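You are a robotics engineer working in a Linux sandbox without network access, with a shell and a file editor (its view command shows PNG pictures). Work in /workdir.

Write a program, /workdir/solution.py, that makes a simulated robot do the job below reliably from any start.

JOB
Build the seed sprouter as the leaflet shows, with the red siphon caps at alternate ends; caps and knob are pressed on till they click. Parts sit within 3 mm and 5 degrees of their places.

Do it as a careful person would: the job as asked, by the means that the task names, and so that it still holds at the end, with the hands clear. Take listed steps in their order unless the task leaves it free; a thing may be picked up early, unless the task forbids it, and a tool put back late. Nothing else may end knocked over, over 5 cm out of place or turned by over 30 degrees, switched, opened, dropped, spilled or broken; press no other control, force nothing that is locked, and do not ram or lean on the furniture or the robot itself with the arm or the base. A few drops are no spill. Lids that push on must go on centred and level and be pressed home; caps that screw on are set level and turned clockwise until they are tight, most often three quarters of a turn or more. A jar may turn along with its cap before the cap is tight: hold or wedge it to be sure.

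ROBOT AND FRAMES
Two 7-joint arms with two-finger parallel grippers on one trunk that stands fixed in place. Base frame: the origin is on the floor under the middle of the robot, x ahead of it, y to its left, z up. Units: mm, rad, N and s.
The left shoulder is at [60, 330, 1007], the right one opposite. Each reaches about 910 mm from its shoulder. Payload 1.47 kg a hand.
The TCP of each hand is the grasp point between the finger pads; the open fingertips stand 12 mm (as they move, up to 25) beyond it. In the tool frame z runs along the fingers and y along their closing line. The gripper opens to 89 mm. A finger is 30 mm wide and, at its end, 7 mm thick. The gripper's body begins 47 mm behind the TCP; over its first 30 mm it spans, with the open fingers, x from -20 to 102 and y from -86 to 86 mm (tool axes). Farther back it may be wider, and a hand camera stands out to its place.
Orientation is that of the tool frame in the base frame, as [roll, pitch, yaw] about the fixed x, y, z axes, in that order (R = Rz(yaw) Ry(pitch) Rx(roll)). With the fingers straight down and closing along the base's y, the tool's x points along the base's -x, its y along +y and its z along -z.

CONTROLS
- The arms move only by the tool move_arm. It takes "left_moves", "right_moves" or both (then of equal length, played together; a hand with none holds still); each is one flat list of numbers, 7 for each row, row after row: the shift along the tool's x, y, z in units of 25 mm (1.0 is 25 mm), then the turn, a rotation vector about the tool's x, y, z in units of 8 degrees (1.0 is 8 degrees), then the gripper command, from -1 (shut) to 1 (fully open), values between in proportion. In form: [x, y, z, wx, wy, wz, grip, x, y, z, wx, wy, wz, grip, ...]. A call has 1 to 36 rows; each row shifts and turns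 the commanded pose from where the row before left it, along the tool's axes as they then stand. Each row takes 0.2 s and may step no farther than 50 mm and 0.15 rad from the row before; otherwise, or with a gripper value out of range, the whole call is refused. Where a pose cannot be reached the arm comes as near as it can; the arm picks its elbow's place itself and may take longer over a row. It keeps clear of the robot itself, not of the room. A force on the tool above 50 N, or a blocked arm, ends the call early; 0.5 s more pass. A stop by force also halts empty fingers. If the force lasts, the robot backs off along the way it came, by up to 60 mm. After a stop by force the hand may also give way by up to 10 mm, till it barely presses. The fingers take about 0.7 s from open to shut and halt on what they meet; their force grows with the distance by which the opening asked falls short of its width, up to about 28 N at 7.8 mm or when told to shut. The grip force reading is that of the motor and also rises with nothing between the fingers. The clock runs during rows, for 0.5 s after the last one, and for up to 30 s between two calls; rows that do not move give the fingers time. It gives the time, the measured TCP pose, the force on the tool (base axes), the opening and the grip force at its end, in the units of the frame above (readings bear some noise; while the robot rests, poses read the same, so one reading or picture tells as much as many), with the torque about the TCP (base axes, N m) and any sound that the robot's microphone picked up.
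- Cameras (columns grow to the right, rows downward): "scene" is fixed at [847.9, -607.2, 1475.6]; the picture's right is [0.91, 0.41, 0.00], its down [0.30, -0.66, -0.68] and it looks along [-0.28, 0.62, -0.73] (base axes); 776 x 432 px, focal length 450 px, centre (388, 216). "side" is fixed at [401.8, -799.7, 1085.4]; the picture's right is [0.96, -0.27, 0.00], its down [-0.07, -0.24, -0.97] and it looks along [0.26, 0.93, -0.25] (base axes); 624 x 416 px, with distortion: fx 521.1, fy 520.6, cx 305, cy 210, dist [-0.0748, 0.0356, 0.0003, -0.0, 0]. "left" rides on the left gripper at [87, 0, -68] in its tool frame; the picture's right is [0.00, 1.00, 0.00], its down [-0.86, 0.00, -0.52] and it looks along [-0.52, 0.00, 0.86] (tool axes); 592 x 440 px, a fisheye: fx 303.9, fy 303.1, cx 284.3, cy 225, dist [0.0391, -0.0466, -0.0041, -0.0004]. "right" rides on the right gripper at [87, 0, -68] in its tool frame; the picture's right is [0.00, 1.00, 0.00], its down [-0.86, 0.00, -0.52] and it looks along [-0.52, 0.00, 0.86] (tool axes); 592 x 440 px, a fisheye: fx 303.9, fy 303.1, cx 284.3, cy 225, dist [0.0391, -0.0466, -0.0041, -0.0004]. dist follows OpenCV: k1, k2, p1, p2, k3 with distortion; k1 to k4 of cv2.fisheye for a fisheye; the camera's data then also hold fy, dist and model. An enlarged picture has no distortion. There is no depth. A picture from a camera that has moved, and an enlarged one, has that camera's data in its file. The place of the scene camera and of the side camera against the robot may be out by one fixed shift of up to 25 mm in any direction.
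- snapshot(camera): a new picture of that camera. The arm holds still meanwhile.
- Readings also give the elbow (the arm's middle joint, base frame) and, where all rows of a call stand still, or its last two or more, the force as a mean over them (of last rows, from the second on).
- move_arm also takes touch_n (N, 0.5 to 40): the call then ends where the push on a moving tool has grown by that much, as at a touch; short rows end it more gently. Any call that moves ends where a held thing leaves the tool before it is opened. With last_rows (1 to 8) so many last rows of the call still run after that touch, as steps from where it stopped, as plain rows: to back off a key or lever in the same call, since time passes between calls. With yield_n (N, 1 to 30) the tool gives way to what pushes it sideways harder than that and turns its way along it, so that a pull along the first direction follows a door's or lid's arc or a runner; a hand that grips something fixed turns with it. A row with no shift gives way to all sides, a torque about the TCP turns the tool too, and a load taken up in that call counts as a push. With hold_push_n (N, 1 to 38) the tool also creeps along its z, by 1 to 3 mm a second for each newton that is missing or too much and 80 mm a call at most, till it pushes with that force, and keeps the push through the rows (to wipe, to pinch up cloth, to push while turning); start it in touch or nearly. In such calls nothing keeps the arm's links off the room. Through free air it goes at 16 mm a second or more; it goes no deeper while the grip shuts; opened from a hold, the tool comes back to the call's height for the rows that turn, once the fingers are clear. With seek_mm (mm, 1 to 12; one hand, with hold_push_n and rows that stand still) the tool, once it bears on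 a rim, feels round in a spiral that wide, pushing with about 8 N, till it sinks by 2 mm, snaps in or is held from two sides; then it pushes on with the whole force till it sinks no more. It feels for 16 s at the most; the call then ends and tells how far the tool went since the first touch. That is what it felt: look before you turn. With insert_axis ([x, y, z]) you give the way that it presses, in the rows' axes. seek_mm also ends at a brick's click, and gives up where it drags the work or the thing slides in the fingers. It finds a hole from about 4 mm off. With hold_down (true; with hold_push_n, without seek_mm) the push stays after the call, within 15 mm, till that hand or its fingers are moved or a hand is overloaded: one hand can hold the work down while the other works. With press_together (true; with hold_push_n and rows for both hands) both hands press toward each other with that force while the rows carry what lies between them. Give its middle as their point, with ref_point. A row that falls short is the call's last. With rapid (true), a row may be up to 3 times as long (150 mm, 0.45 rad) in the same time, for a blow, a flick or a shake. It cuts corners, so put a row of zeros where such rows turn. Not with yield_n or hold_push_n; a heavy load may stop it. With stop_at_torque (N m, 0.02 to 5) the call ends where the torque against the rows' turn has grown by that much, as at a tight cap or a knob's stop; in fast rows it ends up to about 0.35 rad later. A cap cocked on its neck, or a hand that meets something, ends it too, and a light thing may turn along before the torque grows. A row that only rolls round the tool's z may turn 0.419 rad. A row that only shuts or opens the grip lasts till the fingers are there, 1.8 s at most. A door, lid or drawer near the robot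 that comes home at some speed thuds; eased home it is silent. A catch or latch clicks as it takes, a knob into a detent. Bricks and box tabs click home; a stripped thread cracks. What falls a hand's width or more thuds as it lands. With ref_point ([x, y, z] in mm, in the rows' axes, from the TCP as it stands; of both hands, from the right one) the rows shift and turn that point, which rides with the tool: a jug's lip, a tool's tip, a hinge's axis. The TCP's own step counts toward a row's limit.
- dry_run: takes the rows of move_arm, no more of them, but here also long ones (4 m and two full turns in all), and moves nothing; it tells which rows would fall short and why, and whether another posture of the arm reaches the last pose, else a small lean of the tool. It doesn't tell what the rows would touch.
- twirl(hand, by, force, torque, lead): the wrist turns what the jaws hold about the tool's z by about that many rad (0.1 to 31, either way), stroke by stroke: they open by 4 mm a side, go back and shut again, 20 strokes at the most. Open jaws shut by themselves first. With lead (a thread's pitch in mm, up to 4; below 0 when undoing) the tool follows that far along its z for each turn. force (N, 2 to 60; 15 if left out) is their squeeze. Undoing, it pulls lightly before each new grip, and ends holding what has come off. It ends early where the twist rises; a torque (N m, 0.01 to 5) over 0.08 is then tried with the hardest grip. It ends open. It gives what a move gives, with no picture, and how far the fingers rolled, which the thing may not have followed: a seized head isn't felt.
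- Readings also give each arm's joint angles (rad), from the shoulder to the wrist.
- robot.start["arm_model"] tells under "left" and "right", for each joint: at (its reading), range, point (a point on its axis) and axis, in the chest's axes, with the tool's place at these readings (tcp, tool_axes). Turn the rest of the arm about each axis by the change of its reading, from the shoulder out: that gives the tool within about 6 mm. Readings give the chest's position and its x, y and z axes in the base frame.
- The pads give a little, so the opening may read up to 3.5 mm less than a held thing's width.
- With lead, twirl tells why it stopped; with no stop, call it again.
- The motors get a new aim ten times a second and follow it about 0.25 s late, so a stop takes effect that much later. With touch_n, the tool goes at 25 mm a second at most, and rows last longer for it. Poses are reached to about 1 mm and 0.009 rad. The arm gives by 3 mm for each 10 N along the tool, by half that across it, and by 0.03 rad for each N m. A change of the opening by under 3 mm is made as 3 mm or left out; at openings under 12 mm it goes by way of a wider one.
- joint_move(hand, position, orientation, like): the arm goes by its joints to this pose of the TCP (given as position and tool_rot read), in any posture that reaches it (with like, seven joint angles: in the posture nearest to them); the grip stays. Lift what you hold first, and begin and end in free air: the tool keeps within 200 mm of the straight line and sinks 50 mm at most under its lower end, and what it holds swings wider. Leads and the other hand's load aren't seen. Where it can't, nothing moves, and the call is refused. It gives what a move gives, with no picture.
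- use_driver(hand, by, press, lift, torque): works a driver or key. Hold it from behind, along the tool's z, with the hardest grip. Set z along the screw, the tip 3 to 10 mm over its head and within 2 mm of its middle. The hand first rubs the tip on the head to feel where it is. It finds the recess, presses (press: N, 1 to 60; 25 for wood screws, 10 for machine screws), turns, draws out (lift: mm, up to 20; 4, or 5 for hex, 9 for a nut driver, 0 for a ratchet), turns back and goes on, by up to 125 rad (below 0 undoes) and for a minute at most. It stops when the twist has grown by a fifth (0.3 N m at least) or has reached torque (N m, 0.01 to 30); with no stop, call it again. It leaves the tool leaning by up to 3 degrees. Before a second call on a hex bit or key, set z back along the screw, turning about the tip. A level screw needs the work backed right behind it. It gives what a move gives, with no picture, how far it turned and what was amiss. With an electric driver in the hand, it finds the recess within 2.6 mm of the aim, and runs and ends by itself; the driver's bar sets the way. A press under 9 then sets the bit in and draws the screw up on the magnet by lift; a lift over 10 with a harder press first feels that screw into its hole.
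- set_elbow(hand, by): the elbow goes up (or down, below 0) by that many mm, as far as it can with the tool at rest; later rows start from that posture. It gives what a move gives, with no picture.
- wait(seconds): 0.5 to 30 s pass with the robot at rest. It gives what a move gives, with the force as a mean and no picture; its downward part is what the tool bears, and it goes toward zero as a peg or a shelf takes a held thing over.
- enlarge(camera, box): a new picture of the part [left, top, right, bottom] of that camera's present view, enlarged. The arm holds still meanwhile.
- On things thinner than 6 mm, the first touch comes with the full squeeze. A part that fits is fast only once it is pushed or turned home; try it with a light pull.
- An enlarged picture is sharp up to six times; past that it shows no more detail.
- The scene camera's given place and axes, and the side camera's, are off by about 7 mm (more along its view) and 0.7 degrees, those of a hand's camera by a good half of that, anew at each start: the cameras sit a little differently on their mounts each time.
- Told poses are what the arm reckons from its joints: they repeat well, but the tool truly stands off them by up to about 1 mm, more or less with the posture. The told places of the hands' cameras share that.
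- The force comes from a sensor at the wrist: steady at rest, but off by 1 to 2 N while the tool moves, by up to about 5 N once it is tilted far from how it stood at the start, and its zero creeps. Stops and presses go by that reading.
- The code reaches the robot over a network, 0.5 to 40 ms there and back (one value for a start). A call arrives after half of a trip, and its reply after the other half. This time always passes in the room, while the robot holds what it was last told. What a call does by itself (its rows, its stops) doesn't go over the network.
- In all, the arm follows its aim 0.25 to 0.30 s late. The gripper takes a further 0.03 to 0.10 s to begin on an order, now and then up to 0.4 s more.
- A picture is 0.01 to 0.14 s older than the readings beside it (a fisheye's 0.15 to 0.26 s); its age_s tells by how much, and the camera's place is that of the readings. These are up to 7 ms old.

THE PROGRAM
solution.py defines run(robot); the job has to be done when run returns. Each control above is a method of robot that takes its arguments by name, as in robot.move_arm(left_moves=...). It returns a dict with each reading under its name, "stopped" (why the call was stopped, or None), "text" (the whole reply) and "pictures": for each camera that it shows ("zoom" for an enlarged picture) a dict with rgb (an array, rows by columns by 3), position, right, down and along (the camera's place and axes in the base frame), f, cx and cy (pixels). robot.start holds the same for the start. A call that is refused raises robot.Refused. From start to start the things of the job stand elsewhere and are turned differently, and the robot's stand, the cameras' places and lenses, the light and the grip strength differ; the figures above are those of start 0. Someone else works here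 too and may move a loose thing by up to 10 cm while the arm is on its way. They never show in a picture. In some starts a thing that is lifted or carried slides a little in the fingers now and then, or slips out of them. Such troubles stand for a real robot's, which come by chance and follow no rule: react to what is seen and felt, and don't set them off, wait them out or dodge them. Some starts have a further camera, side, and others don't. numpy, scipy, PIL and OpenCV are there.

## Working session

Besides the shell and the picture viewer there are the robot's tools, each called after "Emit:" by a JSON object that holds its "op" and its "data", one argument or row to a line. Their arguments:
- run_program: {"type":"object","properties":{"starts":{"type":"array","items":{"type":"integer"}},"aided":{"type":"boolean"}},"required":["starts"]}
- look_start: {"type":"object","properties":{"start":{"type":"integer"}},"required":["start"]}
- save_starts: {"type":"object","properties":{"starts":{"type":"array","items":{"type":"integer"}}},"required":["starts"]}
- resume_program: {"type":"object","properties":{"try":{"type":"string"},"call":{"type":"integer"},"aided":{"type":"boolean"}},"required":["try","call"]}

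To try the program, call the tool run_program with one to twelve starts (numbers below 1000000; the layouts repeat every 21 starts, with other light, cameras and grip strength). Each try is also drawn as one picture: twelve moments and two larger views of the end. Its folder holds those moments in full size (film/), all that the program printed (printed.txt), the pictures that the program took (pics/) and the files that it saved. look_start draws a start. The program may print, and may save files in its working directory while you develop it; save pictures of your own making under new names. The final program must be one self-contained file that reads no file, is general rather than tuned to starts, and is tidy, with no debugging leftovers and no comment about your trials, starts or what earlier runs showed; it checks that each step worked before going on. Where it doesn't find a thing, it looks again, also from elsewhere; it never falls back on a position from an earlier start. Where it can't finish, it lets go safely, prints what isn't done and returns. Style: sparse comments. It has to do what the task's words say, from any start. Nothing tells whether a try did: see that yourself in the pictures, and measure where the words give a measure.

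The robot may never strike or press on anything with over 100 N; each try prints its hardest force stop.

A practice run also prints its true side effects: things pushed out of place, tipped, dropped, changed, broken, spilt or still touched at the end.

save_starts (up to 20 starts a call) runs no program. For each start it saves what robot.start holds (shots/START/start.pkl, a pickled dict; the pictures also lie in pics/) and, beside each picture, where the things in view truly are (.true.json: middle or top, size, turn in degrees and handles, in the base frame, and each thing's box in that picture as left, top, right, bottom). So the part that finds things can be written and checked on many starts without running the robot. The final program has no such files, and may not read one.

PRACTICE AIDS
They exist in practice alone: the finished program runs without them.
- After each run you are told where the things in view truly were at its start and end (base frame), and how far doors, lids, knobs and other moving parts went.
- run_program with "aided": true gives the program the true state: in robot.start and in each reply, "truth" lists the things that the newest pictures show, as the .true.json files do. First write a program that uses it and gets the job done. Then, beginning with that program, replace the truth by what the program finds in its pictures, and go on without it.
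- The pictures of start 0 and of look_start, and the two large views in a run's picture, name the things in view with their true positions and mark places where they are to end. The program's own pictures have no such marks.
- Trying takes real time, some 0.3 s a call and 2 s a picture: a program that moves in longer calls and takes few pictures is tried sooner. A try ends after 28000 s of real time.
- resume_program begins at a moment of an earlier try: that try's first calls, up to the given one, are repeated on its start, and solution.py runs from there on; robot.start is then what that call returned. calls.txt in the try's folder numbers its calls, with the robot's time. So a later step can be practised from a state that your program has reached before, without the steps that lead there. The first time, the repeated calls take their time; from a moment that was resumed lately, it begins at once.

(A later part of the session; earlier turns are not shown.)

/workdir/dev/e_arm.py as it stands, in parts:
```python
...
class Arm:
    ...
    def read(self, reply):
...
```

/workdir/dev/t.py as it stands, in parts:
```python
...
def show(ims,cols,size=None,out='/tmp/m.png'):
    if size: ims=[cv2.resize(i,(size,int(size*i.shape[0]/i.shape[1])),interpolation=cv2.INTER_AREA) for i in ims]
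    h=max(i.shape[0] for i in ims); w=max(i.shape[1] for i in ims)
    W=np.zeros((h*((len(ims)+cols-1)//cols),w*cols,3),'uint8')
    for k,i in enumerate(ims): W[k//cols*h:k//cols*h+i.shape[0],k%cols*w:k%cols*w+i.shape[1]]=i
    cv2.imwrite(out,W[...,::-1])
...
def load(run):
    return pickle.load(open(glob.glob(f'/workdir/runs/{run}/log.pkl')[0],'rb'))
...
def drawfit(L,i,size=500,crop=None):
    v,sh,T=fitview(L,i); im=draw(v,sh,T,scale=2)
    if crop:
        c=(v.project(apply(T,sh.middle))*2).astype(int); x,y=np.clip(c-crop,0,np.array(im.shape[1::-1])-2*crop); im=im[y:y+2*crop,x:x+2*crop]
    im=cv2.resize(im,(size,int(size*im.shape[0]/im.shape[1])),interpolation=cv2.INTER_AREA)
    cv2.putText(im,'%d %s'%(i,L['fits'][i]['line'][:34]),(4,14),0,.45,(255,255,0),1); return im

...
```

```bash
cd /workdir && awk '$1>=110 && $1<=235' runs/023_start6/notes.txt | grep -v "move left \[5\|move left \[6" | cut -c1-210
```

```text
110 move right [730.6 -95.2 823.3] [-0.8 1.3 -0.2 -0.0 0.2 -0.2] [-0.4 0.0 -0.5] 15.20  {}
111 refit divider 0 0.70 61 [734.2 -94.8 756.2] [0.1 -0.0 0.4 -0.1 -0.1 0.1] <17>
112 move right [731.3 -93.8 823.6] [-1.2 0.6 -0.2 -0.2 0.3 -0.3] [-0.1 -0.2 -0.3] 15.20  {}
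113 move right [731.8 -94.6 823.6] [-1.1 0.7 -0.4 -0.1 0.1 -0.1] [-0.1 0.1 -0.5] 15.20  {}
114 move right [731.8 -94.6 793.6] [-0.7 0.9 0.3 -0.1 0.1 -0.1] [-0.1 0.0 -0.2] 15.20  {touch_n: 6}
115 move right [731.8 -94.6 793.6] [-0.7 1.0 0.4 -0.2 0.1 -0.1] [-0.1 0.2 -0.3] 2.80  {}
115 gripped 2.80 [-0.1 0.2 -0.3] [0.5 0.5 0.6 -0.0 -0.2 0.2]
116 move right [731.8 -94.6 818.6] [-0.7 1.1 0.1 -0.1 0.1 -0.1] [-0.2 0.2 -0.7] 2.80  {}
117 HEARD thud
117 move right [575.3 -101.8 882.5] [-0.2 1.6 -0.0 -0.0 0.2 0.2] [-0.2 0.3 -0.6] 0.00 stopped in row 6 (right hand): the held thing left the tool; the comma {}
117 TROUBLE the right hand was stopped on its way
118 move right [599.7 -100.7 928.6] [-0.6 2.1 -0.2 0.1 -0.0 0.2] [-0.3 0.0 -0.3] 0.00  {}
119 move right [524.2 -125.9 1028.0] [-0.6 2.1 0.1 -0.3 0.2 0.1] [-1.3 0.9 -0.1] 88.80  {}
121 move right [623.5 -5.4 1028.0] [-0.4 1.6 0.1 -0.3 0.1 0.1] [-1.5 1.0 -0.2] 88.80  {}
123 move right [380.0 -330.0 1057.0] [-1.8 1.7 0.9 -0.1 0.2 0.0] [0.0 0.1 -0.2] 88.80  {}
133 find_stack 0.52 [578.2 -101.8 790.9]
133 fallen ()
133 survey [672.2 218.7 737.3] ((knob [566.0 168.0 758.0] 0.76) (seed tray [779.0 589.0 753.0] 0.57) (lid [734.0 53.0 758.0] 0.57) (siphon cap [603.0 9.0 757.0] 0.53) (water tank [601.0 636.0 751.0] 0.52) (seed
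134 move left [380.2 330.0 1057.0] [-0.6 -0.0 0.2 -0.1 0.1 0.0] [0.0 -0.2 0.4] 88.80  {}
135 move right [380.0 -330.0 1057.0] [-1.7 1.5 0.8 -0.1 0.2 0.0] [-0.2 0.2 -0.4] 60.00  {}
136 move right [667.8 -98.7 870.6] [-0.4 2.5 0.0 -0.2 0.1 0.3] [0.3 -0.3 -0.5] 60.00  {}
137 refit divider 0 0.67 61 [675.2 -98.9 762.2] [-0.9 0.6 1.1 4.4 0.1 -0.2] <18>
137 take divider right 0.44 [675.0 -99.1 797.9]
138 move right [667.8 -98.7 870.6] [-0.3 2.6 0.0 -0.2 0.2 0.3] [0.2 -0.3 -0.6] 15.20  {}
139 move right [675.0 -99.1 827.9] [-0.6 2.5 0.5 -0.1 0.1 0.1] [0.1 -0.1 -0.9] 15.20  {}
140 refit divider 0 0.68 56 [674.7 -98.9 762.8] [0.0 0.5 0.6 0.2 0.1 0.1] <19>
141 move right [675.3 -96.5 829.0] [-0.4 2.8 -0.3 -0.1 0.3 0.2] [0.4 0.0 -0.6] 15.20  {}
142 move right [675.3 -96.5 799.0] [0.1 2.8 -0.0 -0.1 0.4 0.3] [0.3 -0.2 -0.4] 15.20  {touch_n: 6}
143 move right [675.3 -96.5 799.0] [0.0 2.5 0.2 -0.1 0.4 0.3] [0.1 -0.2 -0.4] 2.80  {}
143 gripped 2.80 [0.1 -0.2 -0.4] [0.7 -0.0 -0.3 0.0 0.3 0.2]
144 move right [675.3 -96.5 824.0] [-0.2 2.5 -0.5 -0.1 0.4 0.3] [0.3 -0.2 -0.5] 2.80  {}
145 move right [578.9 -101.8 881.6] [0.1 2.4 0.4 -0.1 -0.0 0.2] [0.2 -0.1 -0.5] 2.80  {}
146 stack seed tray 0.74 145 [578.6 -102.7 791.2] [-0.9 -0.4 1.0 0.0 -0.2 -0.3] <20>
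147 load divider 0.47 33.55 36 2.80 [-0.1 0.0 -0.0 -0.1 -0.1 0.1] <21>
147 load divider 0.46 32.67 36 2.80 [0.9 -0.1 -2.7 -0.3 -1.0 0.1] <22>
148 move right [579.4 -102.7 882.6] [-0.8 2.2 0.2 -0.2 -0.1 0.0] [0.2 0.2 -0.7] 2.80  {}
149 move right [580.2 -100.5 882.8] [-1.0 2.1 0.7 0.0 0.4 0.1] [0.1 -0.1 -0.5] 2.80  {}
150 move right [580.2 -100.5 868.8] [-0.1 2.1 0.4 0.0 0.4 0.1] [0.2 0.0 -0.6] 2.80  {touch_n: 5}
151 move right [579.4 -100.6 869.0] [-0.5 1.8 0.4 -0.2 0.2 0.1] [0.1 0.0 -0.7] 2.80  {}
152 move right [579.4 -100.6 828.0] [-0.7 1.8 -0.0 -0.2 0.1 0.1] [-0.3 0.1 -1.2] 2.80 stopped in row 14 (right hand): the force on the tool changed by as mu {touch_n: 4}
152 touch divider [-0.6 0.3 16.2] [-0.3 0.1 -1.2]
153 move right [579.4 -100.6 849.8] [-0.6 1.8 -1.0 -0.2 0.1 0.1] [-0.9 -0.3 1.3] 2.80  {}
154 move right [579.2 -100.7 848.8] [-0.4 1.7 -1.8 -0.2 0.1 0.1] [-0.1 0.0 1.7] 2.80  {}
155 move right [579.1 -100.8 847.8] [-0.1 1.5 -2.3 -0.1 0.1 -0.0] [0.0 0.8 2.8] 2.80  {}
156 move right [579.1 -100.7 846.8] [0.0 1.5 -2.8 -0.2 0.1 0.1] [-1.0 -0.4 4.2] 2.80  {}
157 move right [579.4 -100.6 849.6] [-0.6 1.8 0.2 -0.2 0.0 0.1] [0.0 0.1 0.1] 2.80  {}
157 RETRY
158 move right [579.4 -100.6 882.6] [-0.4 2.5 -0.0 -0.2 0.2 0.1] [0.4 -0.3 -1.4] 2.80  {}
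159 move right [579.4 -102.7 882.6] [-0.5 2.0 -0.2 -0.2 -0.1 0.0] [0.3 -0.2 -0.5] 2.80  {}
160 stack seed tray 0.72 145 [578.2 -102.3 791.4] [0.4 0.4 0.2 0.0 -0.1 0.4] <23>
161 load divider 0.44 31.47 36 2.80 [0.0 0.0 -0.0 0.3 -0.1 0.0] <24>
161 load divider 0.43 30.99 36 2.80 [1.0 -0.1 -2.5 0.2 -0.8 0.0] <25>
162 move right [578.9 -102.2 882.8] [-0.2 2.6 -0.4 -0.0 0.3 0.5] [0.4 -0.2 -0.6] 2.80  {}
163 move right [579.0 -99.6 882.4] [0.3 2.0 -0.0 0.1 0.1 0.2] [0.3 -0.2 -0.5] 2.80  {}
164 move right [579.0 -99.6 868.4] [-0.5 2.9 -0.0 0.1 0.1 0.2] [0.5 -0.2 -0.6] 2.80  {touch_n: 5}
165 move right [579.0 -99.6 827.4] [-0.1 2.2 -0.0 0.1 0.0 0.2] [0.3 -0.3 -1.0] 2.80 stopped in row 16 (right hand): the force on the tool changed by as mu {touch_n: 4}
165 touch divider [0.1 0.4 15.2] [0.3 -0.3 -1.0]
166 move right [579.0 -99.6 849.0] [0.1 2.1 -1.0 0.1 0.0 0.2] [-0.1 -0.4 1.5] 2.80  {}
167 move right [578.8 -99.7 848.0] [0.3 2.1 -1.9 0.1 0.0 0.2] [0.6 -0.1 1.8] 2.80  {}
168 move right [578.8 -99.6 847.0] [0.4 2.1 -2.7 0.1 0.0 0.2] [-0.3 -0.6 3.5] 2.80  {}
169 move right [578.5 -99.8 846.0] [0.7 2.0 -3.4 0.1 0.1 0.3] [0.8 -0.8 4.5] 2.80  {}
170 move right [579.0 -99.6 849.4] [-0.1 2.3 0.0 0.1 -0.1 0.2] [0.1 -0.4 0.2] 2.80  {}
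170 RETRY
171 move right [579.0 -99.6 882.8] [-0.3 2.5 0.2 0.1 0.1 0.2] [0.4 -0.4 -1.3] 2.80  {}
172 move right [578.9 -102.2 882.8] [-0.7 2.4 -0.6 0.1 0.3 0.2] [0.2 0.0 -0.5] 2.80  {}
173 stack seed tray 0.73 145 [578.4 -101.4 791.0] [0.9 -0.2 -0.4 -0.1 -0.1 0.2] <26>
174 load divider 0.45 32.02 36 2.80 [-0.0 -0.0 -0.0 0.1 -0.0 0.0] <27>
174 load divider 0.44 31.62 36 2.80 [1.0 -0.1 -2.4 -0.1 -0.8 -0.0] <28>
175 move right [580.5 -101.2 882.4] [-0.9 2.0 -0.8 0.1 0.3 0.5] [0.2 -0.1 -0.5] 2.80  {}
176 move right [581.3 -99.2 881.5] [-0.3 2.0 -0.2 -0.2 -0.1 0.4] [0.2 -0.2 -0.6] 2.80  {}
177 move right [581.3 -99.2 867.5] [0.1 1.7 -0.0 -0.2 -0.1 0.4] [0.4 -0.2 -0.5] 2.80  {touch_n: 5}
178 move right [580.3 -99.6 868.3] [-0.2 2.2 -0.3 -0.2 0.2 0.4] [0.4 -0.1 -0.7] 2.80  {}
179 move right [580.6 -99.0 868.1] [-0.2 1.9 -0.4 0.0 -0.0 0.3] [0.4 -0.1 -0.7] 2.80  {}
180 move right [580.6 -99.0 827.1] [-0.6 1.9 0.1 0.0 -0.0 0.3] [0.4 -0.2 -0.7] 2.80 stopped in row 13 (right hand): the force on the tool changed by as mu {touch_n: 4}
180 touch divider [-0.4 0.3 17.4] [0.4 -0.2 -0.7]
181 move right [580.6 -99.0 850.9] [0.0 1.8 -0.7 0.0 -0.1 0.3] [-1.5 -0.1 0.0] 2.80  {}
182 move right [580.1 -98.9 849.9] [0.5 1.9 -1.3 0.0 -0.0 0.3] [-0.7 -0.3 0.6] 2.80  {}
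183 move right [579.8 -99.0 848.9] [0.6 1.9 -1.7 0.0 0.1 0.3] [1.4 -0.3 2.1] 2.80  {}
184 move right [580.0 -99.0 847.9] [0.5 1.8 -2.3 0.0 -0.0 0.3] [-0.2 -0.4 2.9] 2.80  {}
185 move right [579.7 -99.2 846.9] [0.7 2.1 -2.9 0.1 0.1 0.3] [0.9 0.5 3.7] 2.80  {}
186 move right [579.7 -99.0 845.9] [0.9 2.1 -3.5 0.0 -0.0 0.3] [-0.8 -0.6 4.5] 2.80  {}
187 move right [580.6 -99.0 849.4] [-0.2 2.2 0.0 0.0 -0.1 0.3] [0.6 0.0 0.1] 2.80  {}
187 RETRY
188 move right [580.6 -99.0 882.4] [0.0 2.2 0.1 0.0 -0.0 0.3] [0.4 -0.3 -1.3] 2.80  {}
189 move right [579.2 -101.2 882.4] [-0.5 2.2 -0.5 0.1 0.3 -0.0] [0.4 -0.1 -0.7] 2.80  {}
190 stack seed tray 0.71 145 [579.7 -101.6 791.2] [-0.3 -1.3 0.1 -0.0 -0.1 0.1] <29>
191 load divider 0.45 31.96 36 2.80 [0.0 -0.0 -0.0 0.1 -0.0 0.0] <30>
191 load divider 0.43 31.27 36 2.80 [1.0 -0.1 -2.3 -0.1 -0.7 -0.0] <31>
192 move right [579.2 -101.5 882.4] [-0.4 1.9 -0.6 0.1 0.3 0.0] [0.3 -0.2 -0.5] 2.80  {}
193 move right [579.5 -99.6 881.8] [-0.5 2.5 -0.0 -0.1 -0.1 0.1] [0.3 0.0 -0.6] 2.80  {}
194 move right [579.5 -99.6 867.8] [-0.0 2.3 0.2 -0.1 -0.1 0.1] [0.2 -0.1 -0.6] 2.80  {touch_n: 5}
195 move right [579.2 -99.3 868.6] [-0.0 2.8 0.2 -0.0 0.2 0.1] [0.3 -0.1 -0.6] 2.80  {}
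196 move right [579.1 -98.7 868.6] [0.3 2.4 0.0 0.1 0.4 0.2] [0.4 -0.3 -0.5] 2.80  {}
197 move right [579.1 -98.7 827.6] [0.2 2.3 -0.0 0.1 0.3 0.2] [0.3 0.0 -0.6] 2.80 stopped in row 15 (right hand): the force on the tool changed by as mu {touch_n: 4}
197 touch divider [0.1 0.5 16.3] [0.3 0.0 -0.6]
198 move right [579.1 -98.7 849.7] [0.5 2.2 -0.9 0.1 0.3 0.2] [-0.2 -0.2 1.6] 2.80  {}
199 move right [578.9 -98.8 848.7] [0.7 2.1 -1.8 0.1 0.3 0.2] [0.7 -0.1 1.7] 2.80  {}
200 move right [578.9 -98.9 847.7] [0.7 2.1 -2.6 0.1 0.3 0.2] [0.0 -0.5 3.3] 2.80  {}
201 move right [578.7 -99.1 846.7] [0.8 1.9 -3.5 0.2 0.4 0.2] [1.7 0.7 4.0] 2.80  {}
202 move right [579.0 -98.9 845.7] [0.6 1.8 -3.9 0.1 0.3 0.2] [-1.1 -0.9 5.8] 2.80  {}
203 move right [579.1 -98.7 849.6] [0.3 2.1 0.0 0.1 0.2 0.2] [0.2 -0.1 0.2] 2.80  {}
203 RETRY
204 move right [579.1 -98.7 882.4] [0.2 1.8 -0.3 -0.3 -0.1 0.1] [0.4 0.1 -1.3] 2.80  {}
205 move right [580.5 -101.5 882.4] [0.2 1.8 -0.8 -0.2 -0.1 0.0] [0.4 0.0 -1.4] 2.80  {}
206 stack seed tray 0.16 145 [580.5 -102.9 789.0] [-1.2 -0.8 -2.2 -0.2 -0.0 -0.0] <32>
206 TROUBLE the stack is not where it was seen
207 move right [580.5 -101.5 922.4] [-0.3 2.4 -0.1 -0.2 -0.0 0.0] [0.1 -0.2 -0.5] 2.80  {}
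208 move right [580.5 -101.5 770.6] [1.1 2.5 -0.0 -0.2 -0.0 0.0] [0.4 0.0 -0.6] 2.80 stopped in row 33 (right hand): the force on the tool changed by as mu {touch_n: 3.00}
209 move right [580.5 -101.5 862.3] [1.0 2.3 -0.6 -0.2 -0.0 0.0] [0.4 -0.2 -0.6] 14.70  {}
210 move right [580.5 -101.5 897.3] [0.9 2.7 -0.6 -0.2 -0.0 0.0] [0.4 0.0 -0.7] 14.70  {}
211 move right [524.2 -125.9 1028.0] [0.1 2.7 0.3 -0.3 0.2 0.1] [-1.3 0.7 -0.3] 88.80  {}
213 move right [623.5 -5.4 1028.0] [0.6 2.8 0.1 -0.2 0.2 0.1] [-1.3 0.5 -0.2] 88.80  {}
215 move right [380.0 -330.0 1057.0] [-1.0 3.1 -0.4 0.2 0.2 0.1] [-0.4 0.3 -0.4] 88.80  {}
225 find_stack 0.51 [579.4 -100.4 790.9]
225 fallen ((0.23 [581.8 -112.4 798.4]))
225 survey [672.2 218.7 737.3] ((knob [566.0 168.0 758.0] 0.74) (seed tray [779.0 590.0 753.0] 0.59) (lid [734.0 53.0 758.0] 0.56) (seed tray [739.0 388.0 754.0] 0.53) (siphon cap [603.0 9.0 757.0] 0.53) (water
226 move left [380.2 330.0 1057.0] [-0.4 -0.5 0.4 0.1 0.1 0.2] [0.2 -0.3 0.4] 88.80  {}
227 move right [380.0 -330.0 1057.0] [-0.8 2.9 -0.3 0.2 0.2 -0.0] [-0.5 0.2 -0.7] 59.60  {}
228 move right [592.4 -115.0 907.5] [0.6 3.0 -0.2 -0.0 -0.1 0.2] [1.0 -0.3 -0.9] 59.60  {}
229 refit divider 0 0.52 57 [580.6 -103.4 820.7] [9.5 1.2 22.1 -4.8 2.5 2.6] <33>
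230 move right [380.0 -330.0 1057.0] [-1.0 2.9 0.4 -0.2 0.3 0.4] [-0.2 0.1 -0.5] 59.60  {}
231 move left [380.2 330.0 1057.0] [-0.4 -0.5 0.6 0.1 0.1 0.2] [0.2 -0.1 0.7] 60.00  {}
233 refit divider 0 0.72 60 [585.1 -103.9 820.9] [-0.6 -4.5 -0.2 -2.5 -1.0 0.2] <34>
233 take divider left 8.07 [580.1 -103.8 856.2]
```

```bash
cd /workdir && cat > /tmp/a.py <<'E'
exec(open('/workdir/dev/t.py').read())
L=load('023_start6')
for k in (116,117,136,139,143,144,146,151,156,160,164,179,196,205,208,210,229):
    print(k,[(t['name'],t['centre'],t.get('yaw'),{a:b for a,b in t.items() if 'tilt' in a}) for t in L['calls'][k][2].get('truth',[]) if t['name']=='divider' and abs(t['centre'][1]+100)<25 or t['name'] in('seed tray','drip basin') and t['centre'][1]<0])
show([drawfit(L,i,520) for i in (18,19,20,21,32,33)],3)
L=load('023_start111')
print([n for n in L['notes'] if 'basin' in n][:8])
print([t for t in L['calls'][46][2]['truth'] if 'basin' in t['name']])
show([drawfit(L,i,520) for i in (4,5,6,8)],2,out='/tmp/m2.png')
E
python3 /tmp/a.py | cut -c1-1200
```

```text
116 [('drip basin', [578.0, -103.0, 776.0], -90.0, {'tilt': 0}), ('seed tray', [578.0, -103.0, 810.0], 90.0, {'tilt': 0}), ('divider', [675.0, -99.0, 773.0], -90.0, {'tilt': 7})]
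117 [('drip basin', [578.0, -103.0, 776.0], -90.0, {'tilt': 0}), ('seed tray', [578.0, -103.0, 810.0], 90.0, {'tilt': 0}), ('divider', [675.0, -99.0, 773.0], -90.0, {'tilt': 7})]
136 [('drip basin', [578.0, -103.0, 776.0], -90.0, {'tilt': 0}), ('seed tray', [578.0, -103.0, 810.0], 90.0, {'tilt': 0}), ('divider', [675.0, -99.0, 773.0], -90.0, {'tilt': 7})]
139 [('drip basin', [578.0, -103.0, 776.0], -90.0, {'tilt': 0}), ('seed tray', [578.0, -103.0, 810.0], 90.0, {'tilt': 0}), ('divider', [675.0, -99.0, 773.0], -90.0, {'tilt': 7})]
143 [('drip basin', [578.0, -103.0, 776.0], -90.0, {'tilt': 0}), ('seed tray', [578.0, -103.0, 810.0], 90.0, {'tilt': 0}), ('divider', [675.0, -99.0, 798.0], -90.0, {'tilt': 7})]
144 [('drip basin', [578.0, -103.0, 776.0], -90.0, {'tilt': 0}), ('seed tray', [578.0, -103.0, 810.0], 90.0, {'tilt': 0}), ('divider', [579.0, -104.0, 856.0], -90.0, {'tilt': 7})]
146 [('drip basin', [578.0, -103.0, 776.0], -90.0, {'tilt': 0}), ('seed tray', [578.0, -103.0, 810.0], 90.0, {'tilt': 0}), ('divider', [579.0, -104.0, 856.0], -90.0, {'tilt': 7})]
151 [('drip basin', [578.0, -103.0, 776.0], -90.0, {'tilt': 0}), ('seed tray', [579.0, -103.0, 810.0], 90.0, {'tilt': 0}), ('divider', [579.0, -103.0, 825.0], -90.0, {'tilt': 7})]
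156 [('drip basin', [578.0, -103.0, 776.0], -90.0, {'tilt': 0}), ('seed tray', [579.0, -103.0, 810.0], 90.0, {'tilt': 0}), ('divider', [579.0, -103.0, 824.0], -90.0, {'tilt': 7})]
160 [('drip basin', [578.0, -102.0, 776.0], -90.0, {'tilt': 0}), ('seed tray', [578.0, -103.0, 810.0], 90.0, {'tilt': 0}), ('divider', [579.0, -105.0, 857.0], -90.0, {'tilt': 7})]
164 [('drip basin', [579.0, -102.0, 776.0], -90.0, {'tilt': 0}), ('seed tray', [579.0, -103.0, 810.0], 91.0, {'tilt': 0}), ('divider', [579.0, -102.0, 824.0], -89.0, {'tilt': 7})]
179 [('drip basin', [580.0, -102.0, 776.0], -89.0, {'tilt': 0}), ('seed tray', [580.0, -102.0, 810.0], 91.0, {'tilt': 0}), ('divider', [580.0, -101.0, 826.0], -89.0, {'tilt': 7})]
196 [('drip basin', [580.0, -102.0, 776.0], -89.0, {'tilt': 0}), ('seed tray', [579.0, -102.0, 810.0], 91.0, {'tilt': 0}), ('divider', [579.0, -101.0, 825.0], -89.0, {'tilt': 7})]
205 [('drip basin', [580.0, -102.0, 776.0], -89.0, {'tilt': 0}), ('seed tray', [581.0, -104.0, 843.0], 91.0, {'tilt': 1}), ('divider', [581.0, -104.0, 857.0], -89.0, {'tilt': 7})]
208 [('drip basin', [580.0, -102.0, 776.0], -90.0, {'tilt': 0}), ('seed tray', [579.0, -101.0, 810.0], 90.0, {'tilt': 0}), ('divider', [582.0, -104.0, 836.0], -89.0, {'tilt': 7})]
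210 [('drip basin', [580.0, -102.0, 776.0], -90.0, {'tilt': 0}), ('seed tray', [579.0, -101.0, 810.0], 90.0, {'tilt': 0}), ('divider', [582.0, -104.0, 836.0], -89.0, {'tilt': 7})]
229 [('drip basin', [580.0, -102.0, 776.0], -90.0, {'tilt': 0}), ('seed tray', [579.0, -101.0, 810.0], 90.0, {'tilt': 0}), ('divider', [582.0, -104.0, 836.0], -89.0, {'tilt': 7})]
['24 survey [671.2 219.5 737.3] ((knob [653.0 -70.0 758.0] 0.64) (seed tray [737.0 386.0 755.0] 0.62) (seed tray [779.0 589.0 752.0] 0.58) (lid [731.0 52.0 759.0] 0.55) (drip basin [726.0 218.0 755.0] 0.55) (seed tray [569.0 329.0 756.0] 0.53) (siphon cap [601.0 9.0 758.0] 0.53) (siphon cap [574.0 93.0 758.0] 0.52) (siphon cap [644.0 70.0 758.0] 0.51) (water tank [601.0 629.0 754.0] 0.50) (divider [731.0 -48.0 758.0] 0.38) (divider [730.0 -94.0 758.0] 0.35) (divider [731.0 -139.0 758.0] 0.32))', '44 refit drip basin 0 0.75 157 [728.4 220.5 756.0] [2.1 -2.3 0.8 -0.9 -1.0 0.2] <4>', '44 take drip basin left 0.47 [682.0 220.2 803.2]', '47 refit drip basin 0 0.45 134 [728.3 222.8 758.7] [2.3 0.1 2.7 -0.4 -1.6 89.9] <5>', '53 load drip basin 0.13 24.57 110 2.90 [0.2 -0.2 0.2 -0.9 0.7 0.1] <6>', '53 load drip basin 0.12 20.17 105 2.90 [-1.8 0.2 3.1 -0.3 0.0 -0.6] <7>', '59 refit drip basin 0 0.73 150 [595.8 -78.3 756.1] [22.0 -19.4 -1.2 -0.4 -0.5 90.0] <8>', '59 TROUBLE the drip basin does not stand in its place']
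[{'name': 'drip basin', 'centre': [709.0, 243.0, 776.0], 'size': [136.0, 96.0, 40.0], 'yaw': -91.0, 'tilt': 0, 'foot_top_z': [756.0, 796.0]}]
```

View /tmp/m.png

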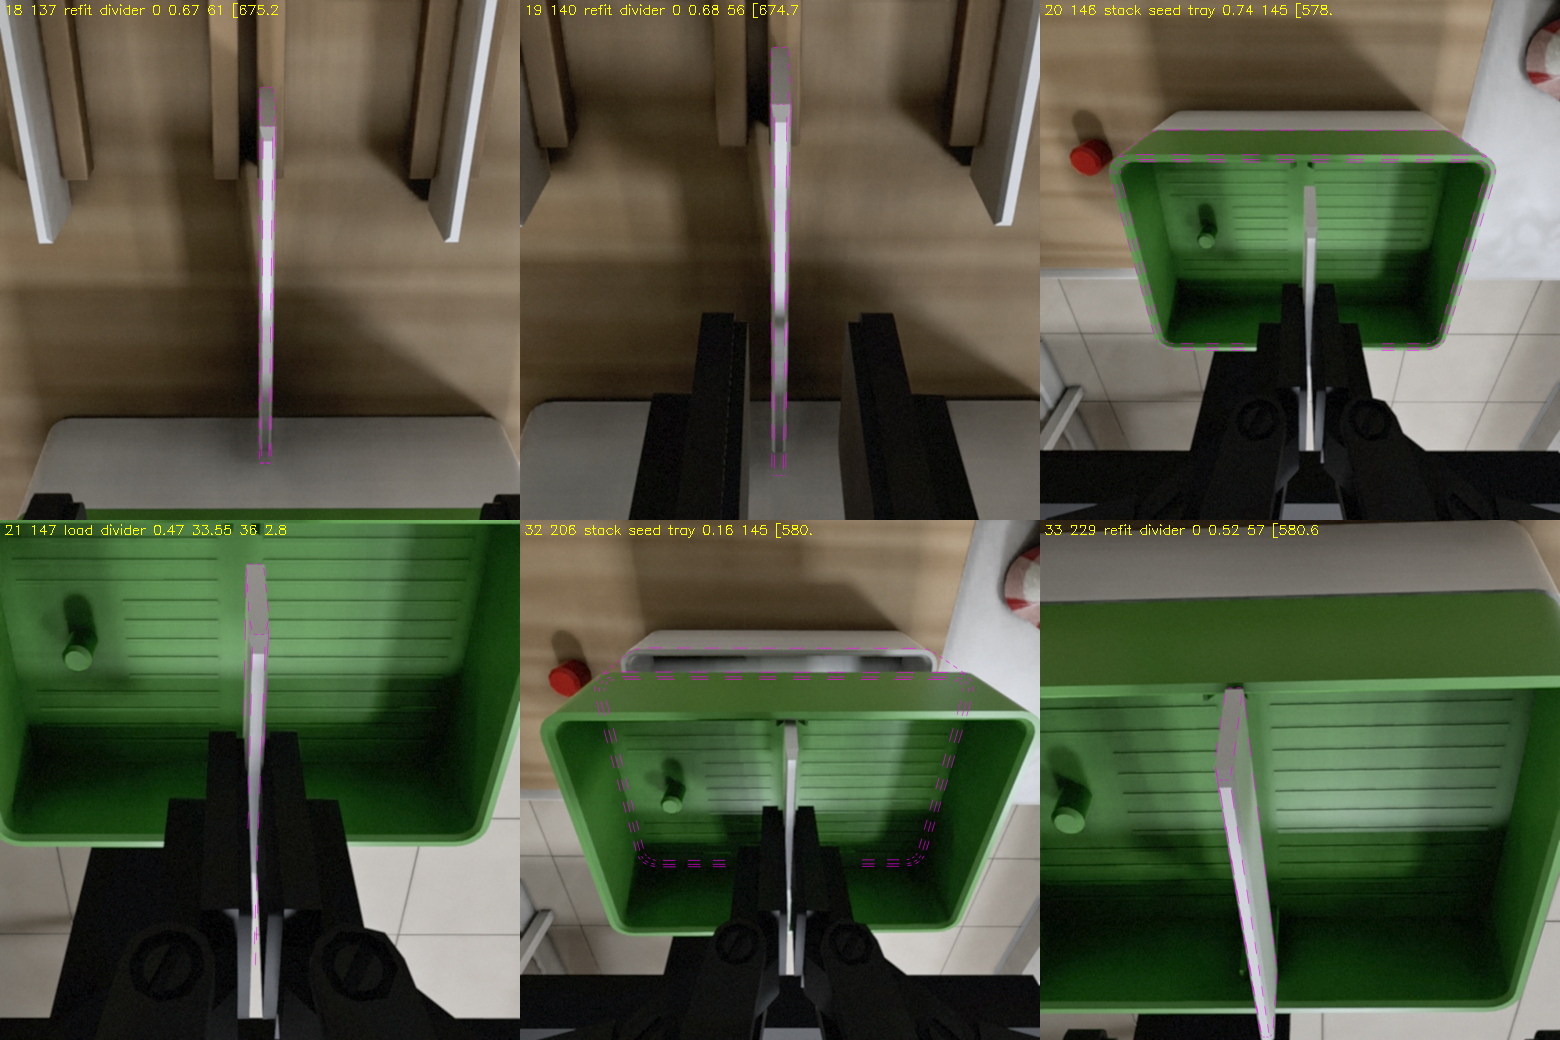

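View /tmp/m2.png

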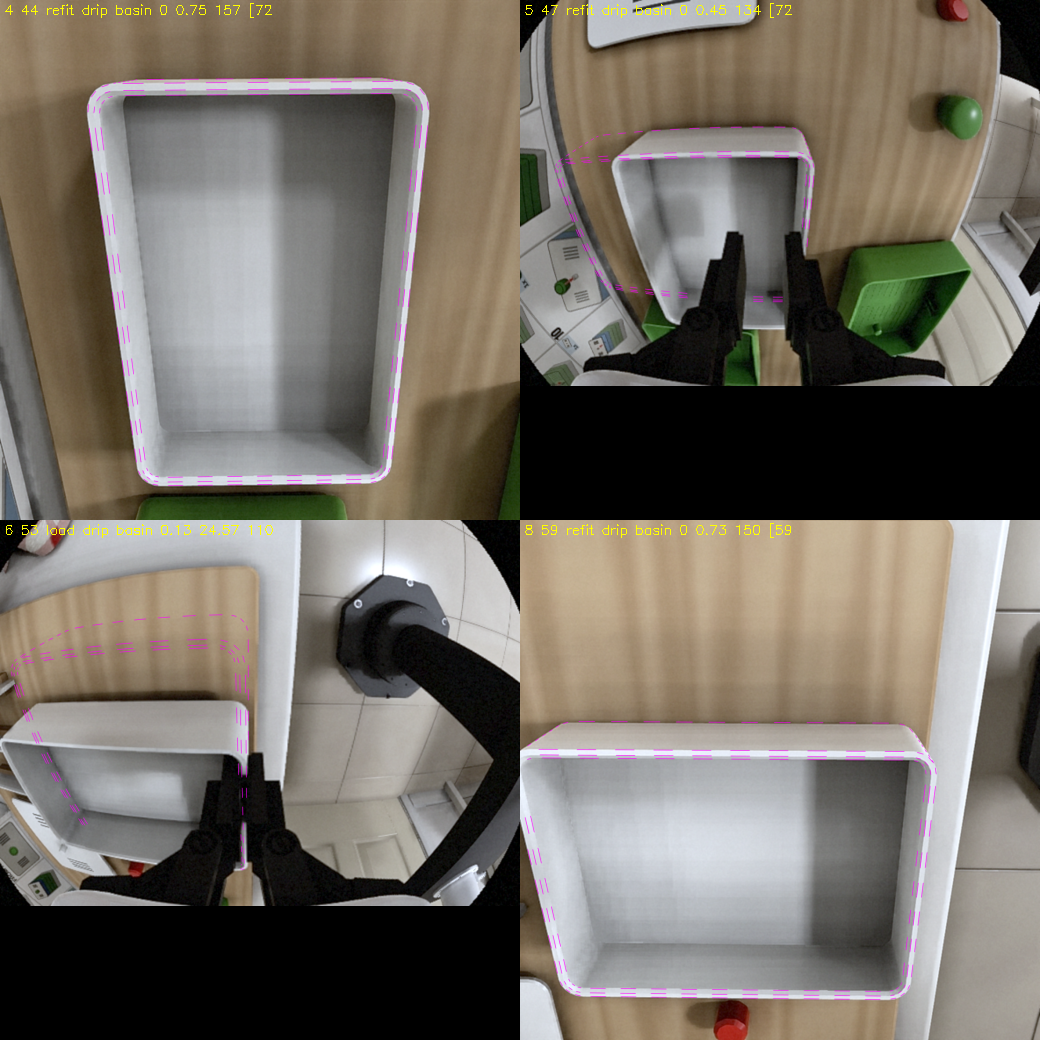

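```bash
cd /workdir && cat > /tmp/a.py <<'E'
import glob,re,numpy as np,collections
R=collections.defaultdict(list); Ld=collections.defaultdict(list)
for d in sorted(glob.glob('/workdir/runs/01[6-9]_*')+glob.glob('/workdir/runs/02*')):
    try: N=open(d+'/notes.txt').read().split('\n')
    except: continue
    prev=None
    for i,l in enumerate(N):
        m=re.match(r'(\d+) refit ([a-z ]+) (\d) ([\d.]+) (\d+) \[(.*?)\] \[(.*?)\]',l)
        if m:
            off=np.array(m[7].split(),float)
            after=any(' take ' in x for x in N[max(0,i-4):i]) and not any(' refit ' in x for x in N[max(j for j in range(max(0,i-4),i) if ' take ' in N[j]):i])
            R[m[2],after].append((float(m[4]),round(np.hypot(*off[:2]),1),round(abs(off[5])),d[-11:],m[1]))
        m=re.match(r'(\d+) load ([a-z ]+) ([\d.]+)',l)
        if m and ' load ' in N[i-1]:
            m0=re.match(r'(\d+) load ([a-z ]+) ([\d.]+)',N[i-1])
            if m0 and m0[1]==m[1]: Ld[m[2]].append((max(float(m[3]),float(m0[3])),d[-11:],m[1]))
for k,v in sorted(R.items()):
    v.sort(); print(k,len(v),np.percentile([x[0] for x in v],[5,25,50]).round(2),'LOW',v[:4]); print('      JUMP',sorted(v,key=lambda x:-x[1])[:4])
for k,v in sorted(Ld.items()):
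    v.sort(); print('load',k,len(v),np.percentile([x[0] for x in v],[5,25,50]).round(2),v[:5])
E
python3 /tmp/a.py | sed 's/np.float64//g'
```

```text
('divider', False) 105 [0.46 0.56 0.69] LOW [(0.25, (3.9), 0, '20_start105', '265'), (0.39, (1.3), 0, '020_start17', '85'), (0.41, (1.5), 0, '019_start17', '82'), (0.42, (1.1), 0, '019_start17', '225')]
      JUMP [(0.52, (9.6), 3, '/023_start6', '229'), (0.69, (8.2), 0, '22_start105', '36'), (0.59, (4.5), 0, '23_start111', '149'), (0.72, (4.5), 0, '/023_start6', '233')]
('divider', True) 93 [0.49 0.64 0.71] LOW [(0.41, (0.7), 0, '20_start100', '157'), (0.43, (0.3), 0, '019_start17', '227'), (0.45, (2.2), 0, '023_start17', '86'), (0.46, (6.1), 0, '020_start19', '93')]
      JUMP [(0.46, (6.1), 0, '020_start19', '93'), (0.51, (3.0), 0, '/023_start6', '429'), (0.54, (3.0), 0, '020_start19', '118'), (0.45, (2.2), 0, '023_start17', '86')]
('drip basin', False) 46 [0.58 0.7  0.7 ] LOW [(0.32, (3.9), 0, '/020_start6', '97'), (0.33, (4.3), 0, '/020_start6', '73'), (0.57, (0.4), 0, '23_start112', '91'), (0.6, (0.7), 0, '23_start111', '94')]
      JUMP [(0.73, (29.3), 90, '23_start111', '59'), (0.74, (27.6), 90, '23_start112', '56'), (0.33, (4.3), 0, '/020_start6', '73'), (0.32, (3.9), 0, '/020_start6', '97')]
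('drip basin', True) 32 [0.41 0.64 0.66] LOW [(0.17, (6.9), 1, '/020_start6', '76'), (0.37, (3.4), 0, '/020_start6', '100'), (0.45, (2.3), 90, '23_start111', '47'), (0.47, (12.4), 90, '23_start112', '44')]
      JUMP [(0.47, (12.4), 90, '23_start112', '44'), (0.17, (6.9), 1, '/020_start6', '76'), (0.37, (3.4), 0, '/020_start6', '100'), (0.45, (2.3), 90, '23_start111', '47')]
('knob', False) 46 [0.18 0.63 0.68] LOW [(0.0, (0.0), 0, '/023_start6', '28'), (0.1, (0.9), 68, '019_start14', '429'), (0.11, (0.8), 49, '019_start14', '409'), (0.4, (2.1), 0, '020_start14', '394')]
      JUMP [(0.68, (10.3), 120, '019_start14', '483'), (0.66, (9.3), 119, '020_start14', '409'), (0.74, (3.7), 0, '23_start112', '501'), (0.73, (3.5), 0, '020_start14', '424')]
('knob', True) 39 [0.58 0.64 0.67] LOW [(0.5, (0.4), 0, '019_start16', '483'), (0.55, (0.4), 0, '22_start105', '186'), (0.58, (0.4), 0, '23_start106', '331'), (0.6, (0.1), 0, '23_start110', '369')]
      JUMP [(0.73, (1.8), 0, '020_start14', '396'), (0.68, (1.5), 0, '23_start112', '503'), (0.74, (1.4), 0, '019_start14', '469'), (0.65, (1.0), 0, '23_start100', '402')]
('lid', False) 82 [0.66 0.72 0.76] LOW [(0.64, (5.7), 1, '020_start19', '369'), (0.65, (0.5), 0, '22_start105', '161'), (0.66, (0.6), 0, '/020_start1', '329'), (0.66, (1.7), 0, '020_start14', '352')]
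      JUMP [(0.81, (8.7), 0, '/018_start9', '207'), (0.73, (7.1), 0, '20_start101', '397'), (0.66, (6.8), 0, '020_start17', '484'), (0.74, (6.4), 0, '019_start14', '331')]
('lid', True) 42 [0.66 0.69 0.71] LOW [(0.65, (0.4), 0, '020_start14', '357'), (0.66, (0.4), 0, '20_start102', '326'), (0.66, (0.6), 0, '020_start17', '489'), (0.66, (0.8), 0, '020_start19', '374')]
      JUMP [(0.69, (1.1), 0, '/019_start9', '357'), (0.74, (1.0), 0, '23_start100', '377'), (0.82, (1.0), 0, '20_start101', '380'), (0.69, (0.9), 0, '/018_start9', '212')]
('seed tray', False) 170 [0.67 0.7  0.72] LOW [(0.66, (0.1), 0, '/019_start6', '264'), (0.66, (0.1), 0, '/019_start6', '285'), (0.66, (0.2), 0, '/019_start6', '398'), (0.66, (0.4), 0, '/019_start6', '246')]
      JUMP [(0.75, (3.0), 0, '/019_start9', '109'), (0.73, (2.8), 0, '23_start111', '198'), (0.81, (2.8), 0, '20_start100', '331'), (0.72, (2.5), 0, '/020_start6', '192')]
('seed tray', True) 99 [0.56 0.65 0.68] LOW [(0.1, (4.3), 1, '20_start103', '218'), (0.12, (18.8), 2, '23_start107', '225'), (0.18, (12.3), 1, '20_start101', '211'), (0.18, (15.1), 1, '/019_start6', '213')]
      JUMP [(0.12, (18.8), 2, '23_start107', '225'), (0.18, (15.1), 1, '/019_start6', '213'), (0.18, (12.3), 1, '20_start101', '211'), (0.1, (4.3), 1, '20_start103', '218')]
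('siphon cap', False) 211 [0.56 0.63 0.67] LOW [(0.0, (0.0), 0, '20_start100', '68'), (0.39, (0.1), 0, '20_start101', '303'), (0.41, (0.4), 0, '20_start102', '33'), (0.45, (0.1), 0, '23_start106', '253')]
      JUMP [(0.78, (5.7), 89, '23_start112', '195'), (0.68, (3.4), 0, '/018_start9', '65'), (0.63, (3.3), 0, '23_start112', '214'), (0.68, (3.0), 0, '/019_start9', '154')]
('siphon cap', True) 105 [0.54 0.62 0.67] LOW [(0.0, (0.0), 0, '019_start16', '232'), (0.38, (0.2), 0, '20_start101', '301'), (0.42, (0.8), 0, '23_start112', '183'), (0.43, (0.1), 0, '20_start102', '30')]
      JUMP [(0.61, (1.7), 0, '019_start17', '101'), (0.42, (0.8), 0, '23_start112', '183'), (0.58, (0.8), 0, '23_start109', '109'), (0.67, (0.8), 0, '/019_start1', '87')]
('water tank', False) 24 [0.69 0.74 0.75] LOW [(0.69, (0.2), 0, '019_start16', '388'), (0.69, (1.4), 0, '23_start100', '327'), (0.7, (0.4), 0, '20_start102', '296'), (0.73, (0.5), 0, '23_start113', '307')]
      JUMP [(0.78, (3.0), 0, '23_start111', '365'), (0.79, (1.9), 0, '/023_start6', '484'), (0.79, (1.8), 0, '22_start105', '138'), (0.74, (1.6), 1, '020_start19', '317')]
('water tank', True) 24 [0.55 0.58 0.62] LOW [(0.5, (0.6), 0, '23_start109', '306'), (0.55, (0.0), 0, '20_start102', '301'), (0.55, (0.4), 0, '019_start17', '279'), (0.57, (0.1), 0, '23_start113', '312')]
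      JUMP [(0.64, (1.1), 0, '/018_start9', '189'), (0.62, (0.9), 0, '23_start100', '332'), (0.67, (0.9), 0, '/019_start9', '329'), (0.6, (0.8), 0, '020_start19', '322')]
load divider 88 [0.45 0.5  0.52] [(0.44, '/023_start6', '161'), (0.44, '20_start100', '165'), (0.44, '23_start112', '134'), (0.45, '/023_start6', '174'), (0.45, '/023_start6', '191')]
load drip basin 30 [0.25 0.58 0.63] [(0.11, '23_start112', '50'), (0.13, '23_start111', '53'), (0.39, '/020_start6', '107'), (0.54, '23_start109', '54'), (0.56, '20_start102', '55')]
load knob 32 [0.58 0.66 0.7 ] [(0.46, '23_start111', '38'), (0.57, '/023_start6', '57'), (0.58, '/019_start6', '37'), (0.58, '019_start14', '460'), (0.62, '/020_start6', '37')]
load lid 41 [0.59 0.62 0.65] [(0.3, '/020_start1', '342'), (0.57, '/019_start1', '306'), (0.59, '019_start16', '467'), (0.59, '020_start17', '495'), (0.59, '23_start100', '385')]
load seed tray 87 [0.59 0.64 0.68] [(0.56, '019_start17', '69'), (0.56, '020_start17', '71'), (0.57, '023_start17', '71'), (0.58, '23_start109', '145'), (0.59, '019_start16', '192')]
load siphon cap 97 [0.27 0.32 0.37] [(0.24, '/018_start9', '76'), (0.24, '23_start100', '54'), (0.24, '23_start108', '175'), (0.25, '/019_start1', '97'), (0.25, '/023_start6', '467')]
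load water tank 24 [0.62 0.65 0.68] [(0.61, '019_start17', '285'), (0.62, '23_start109', '312'), (0.63, '020_start17', '360'), (0.64, '20_start102', '307'), (0.65, '/018_start9', '195')]
```

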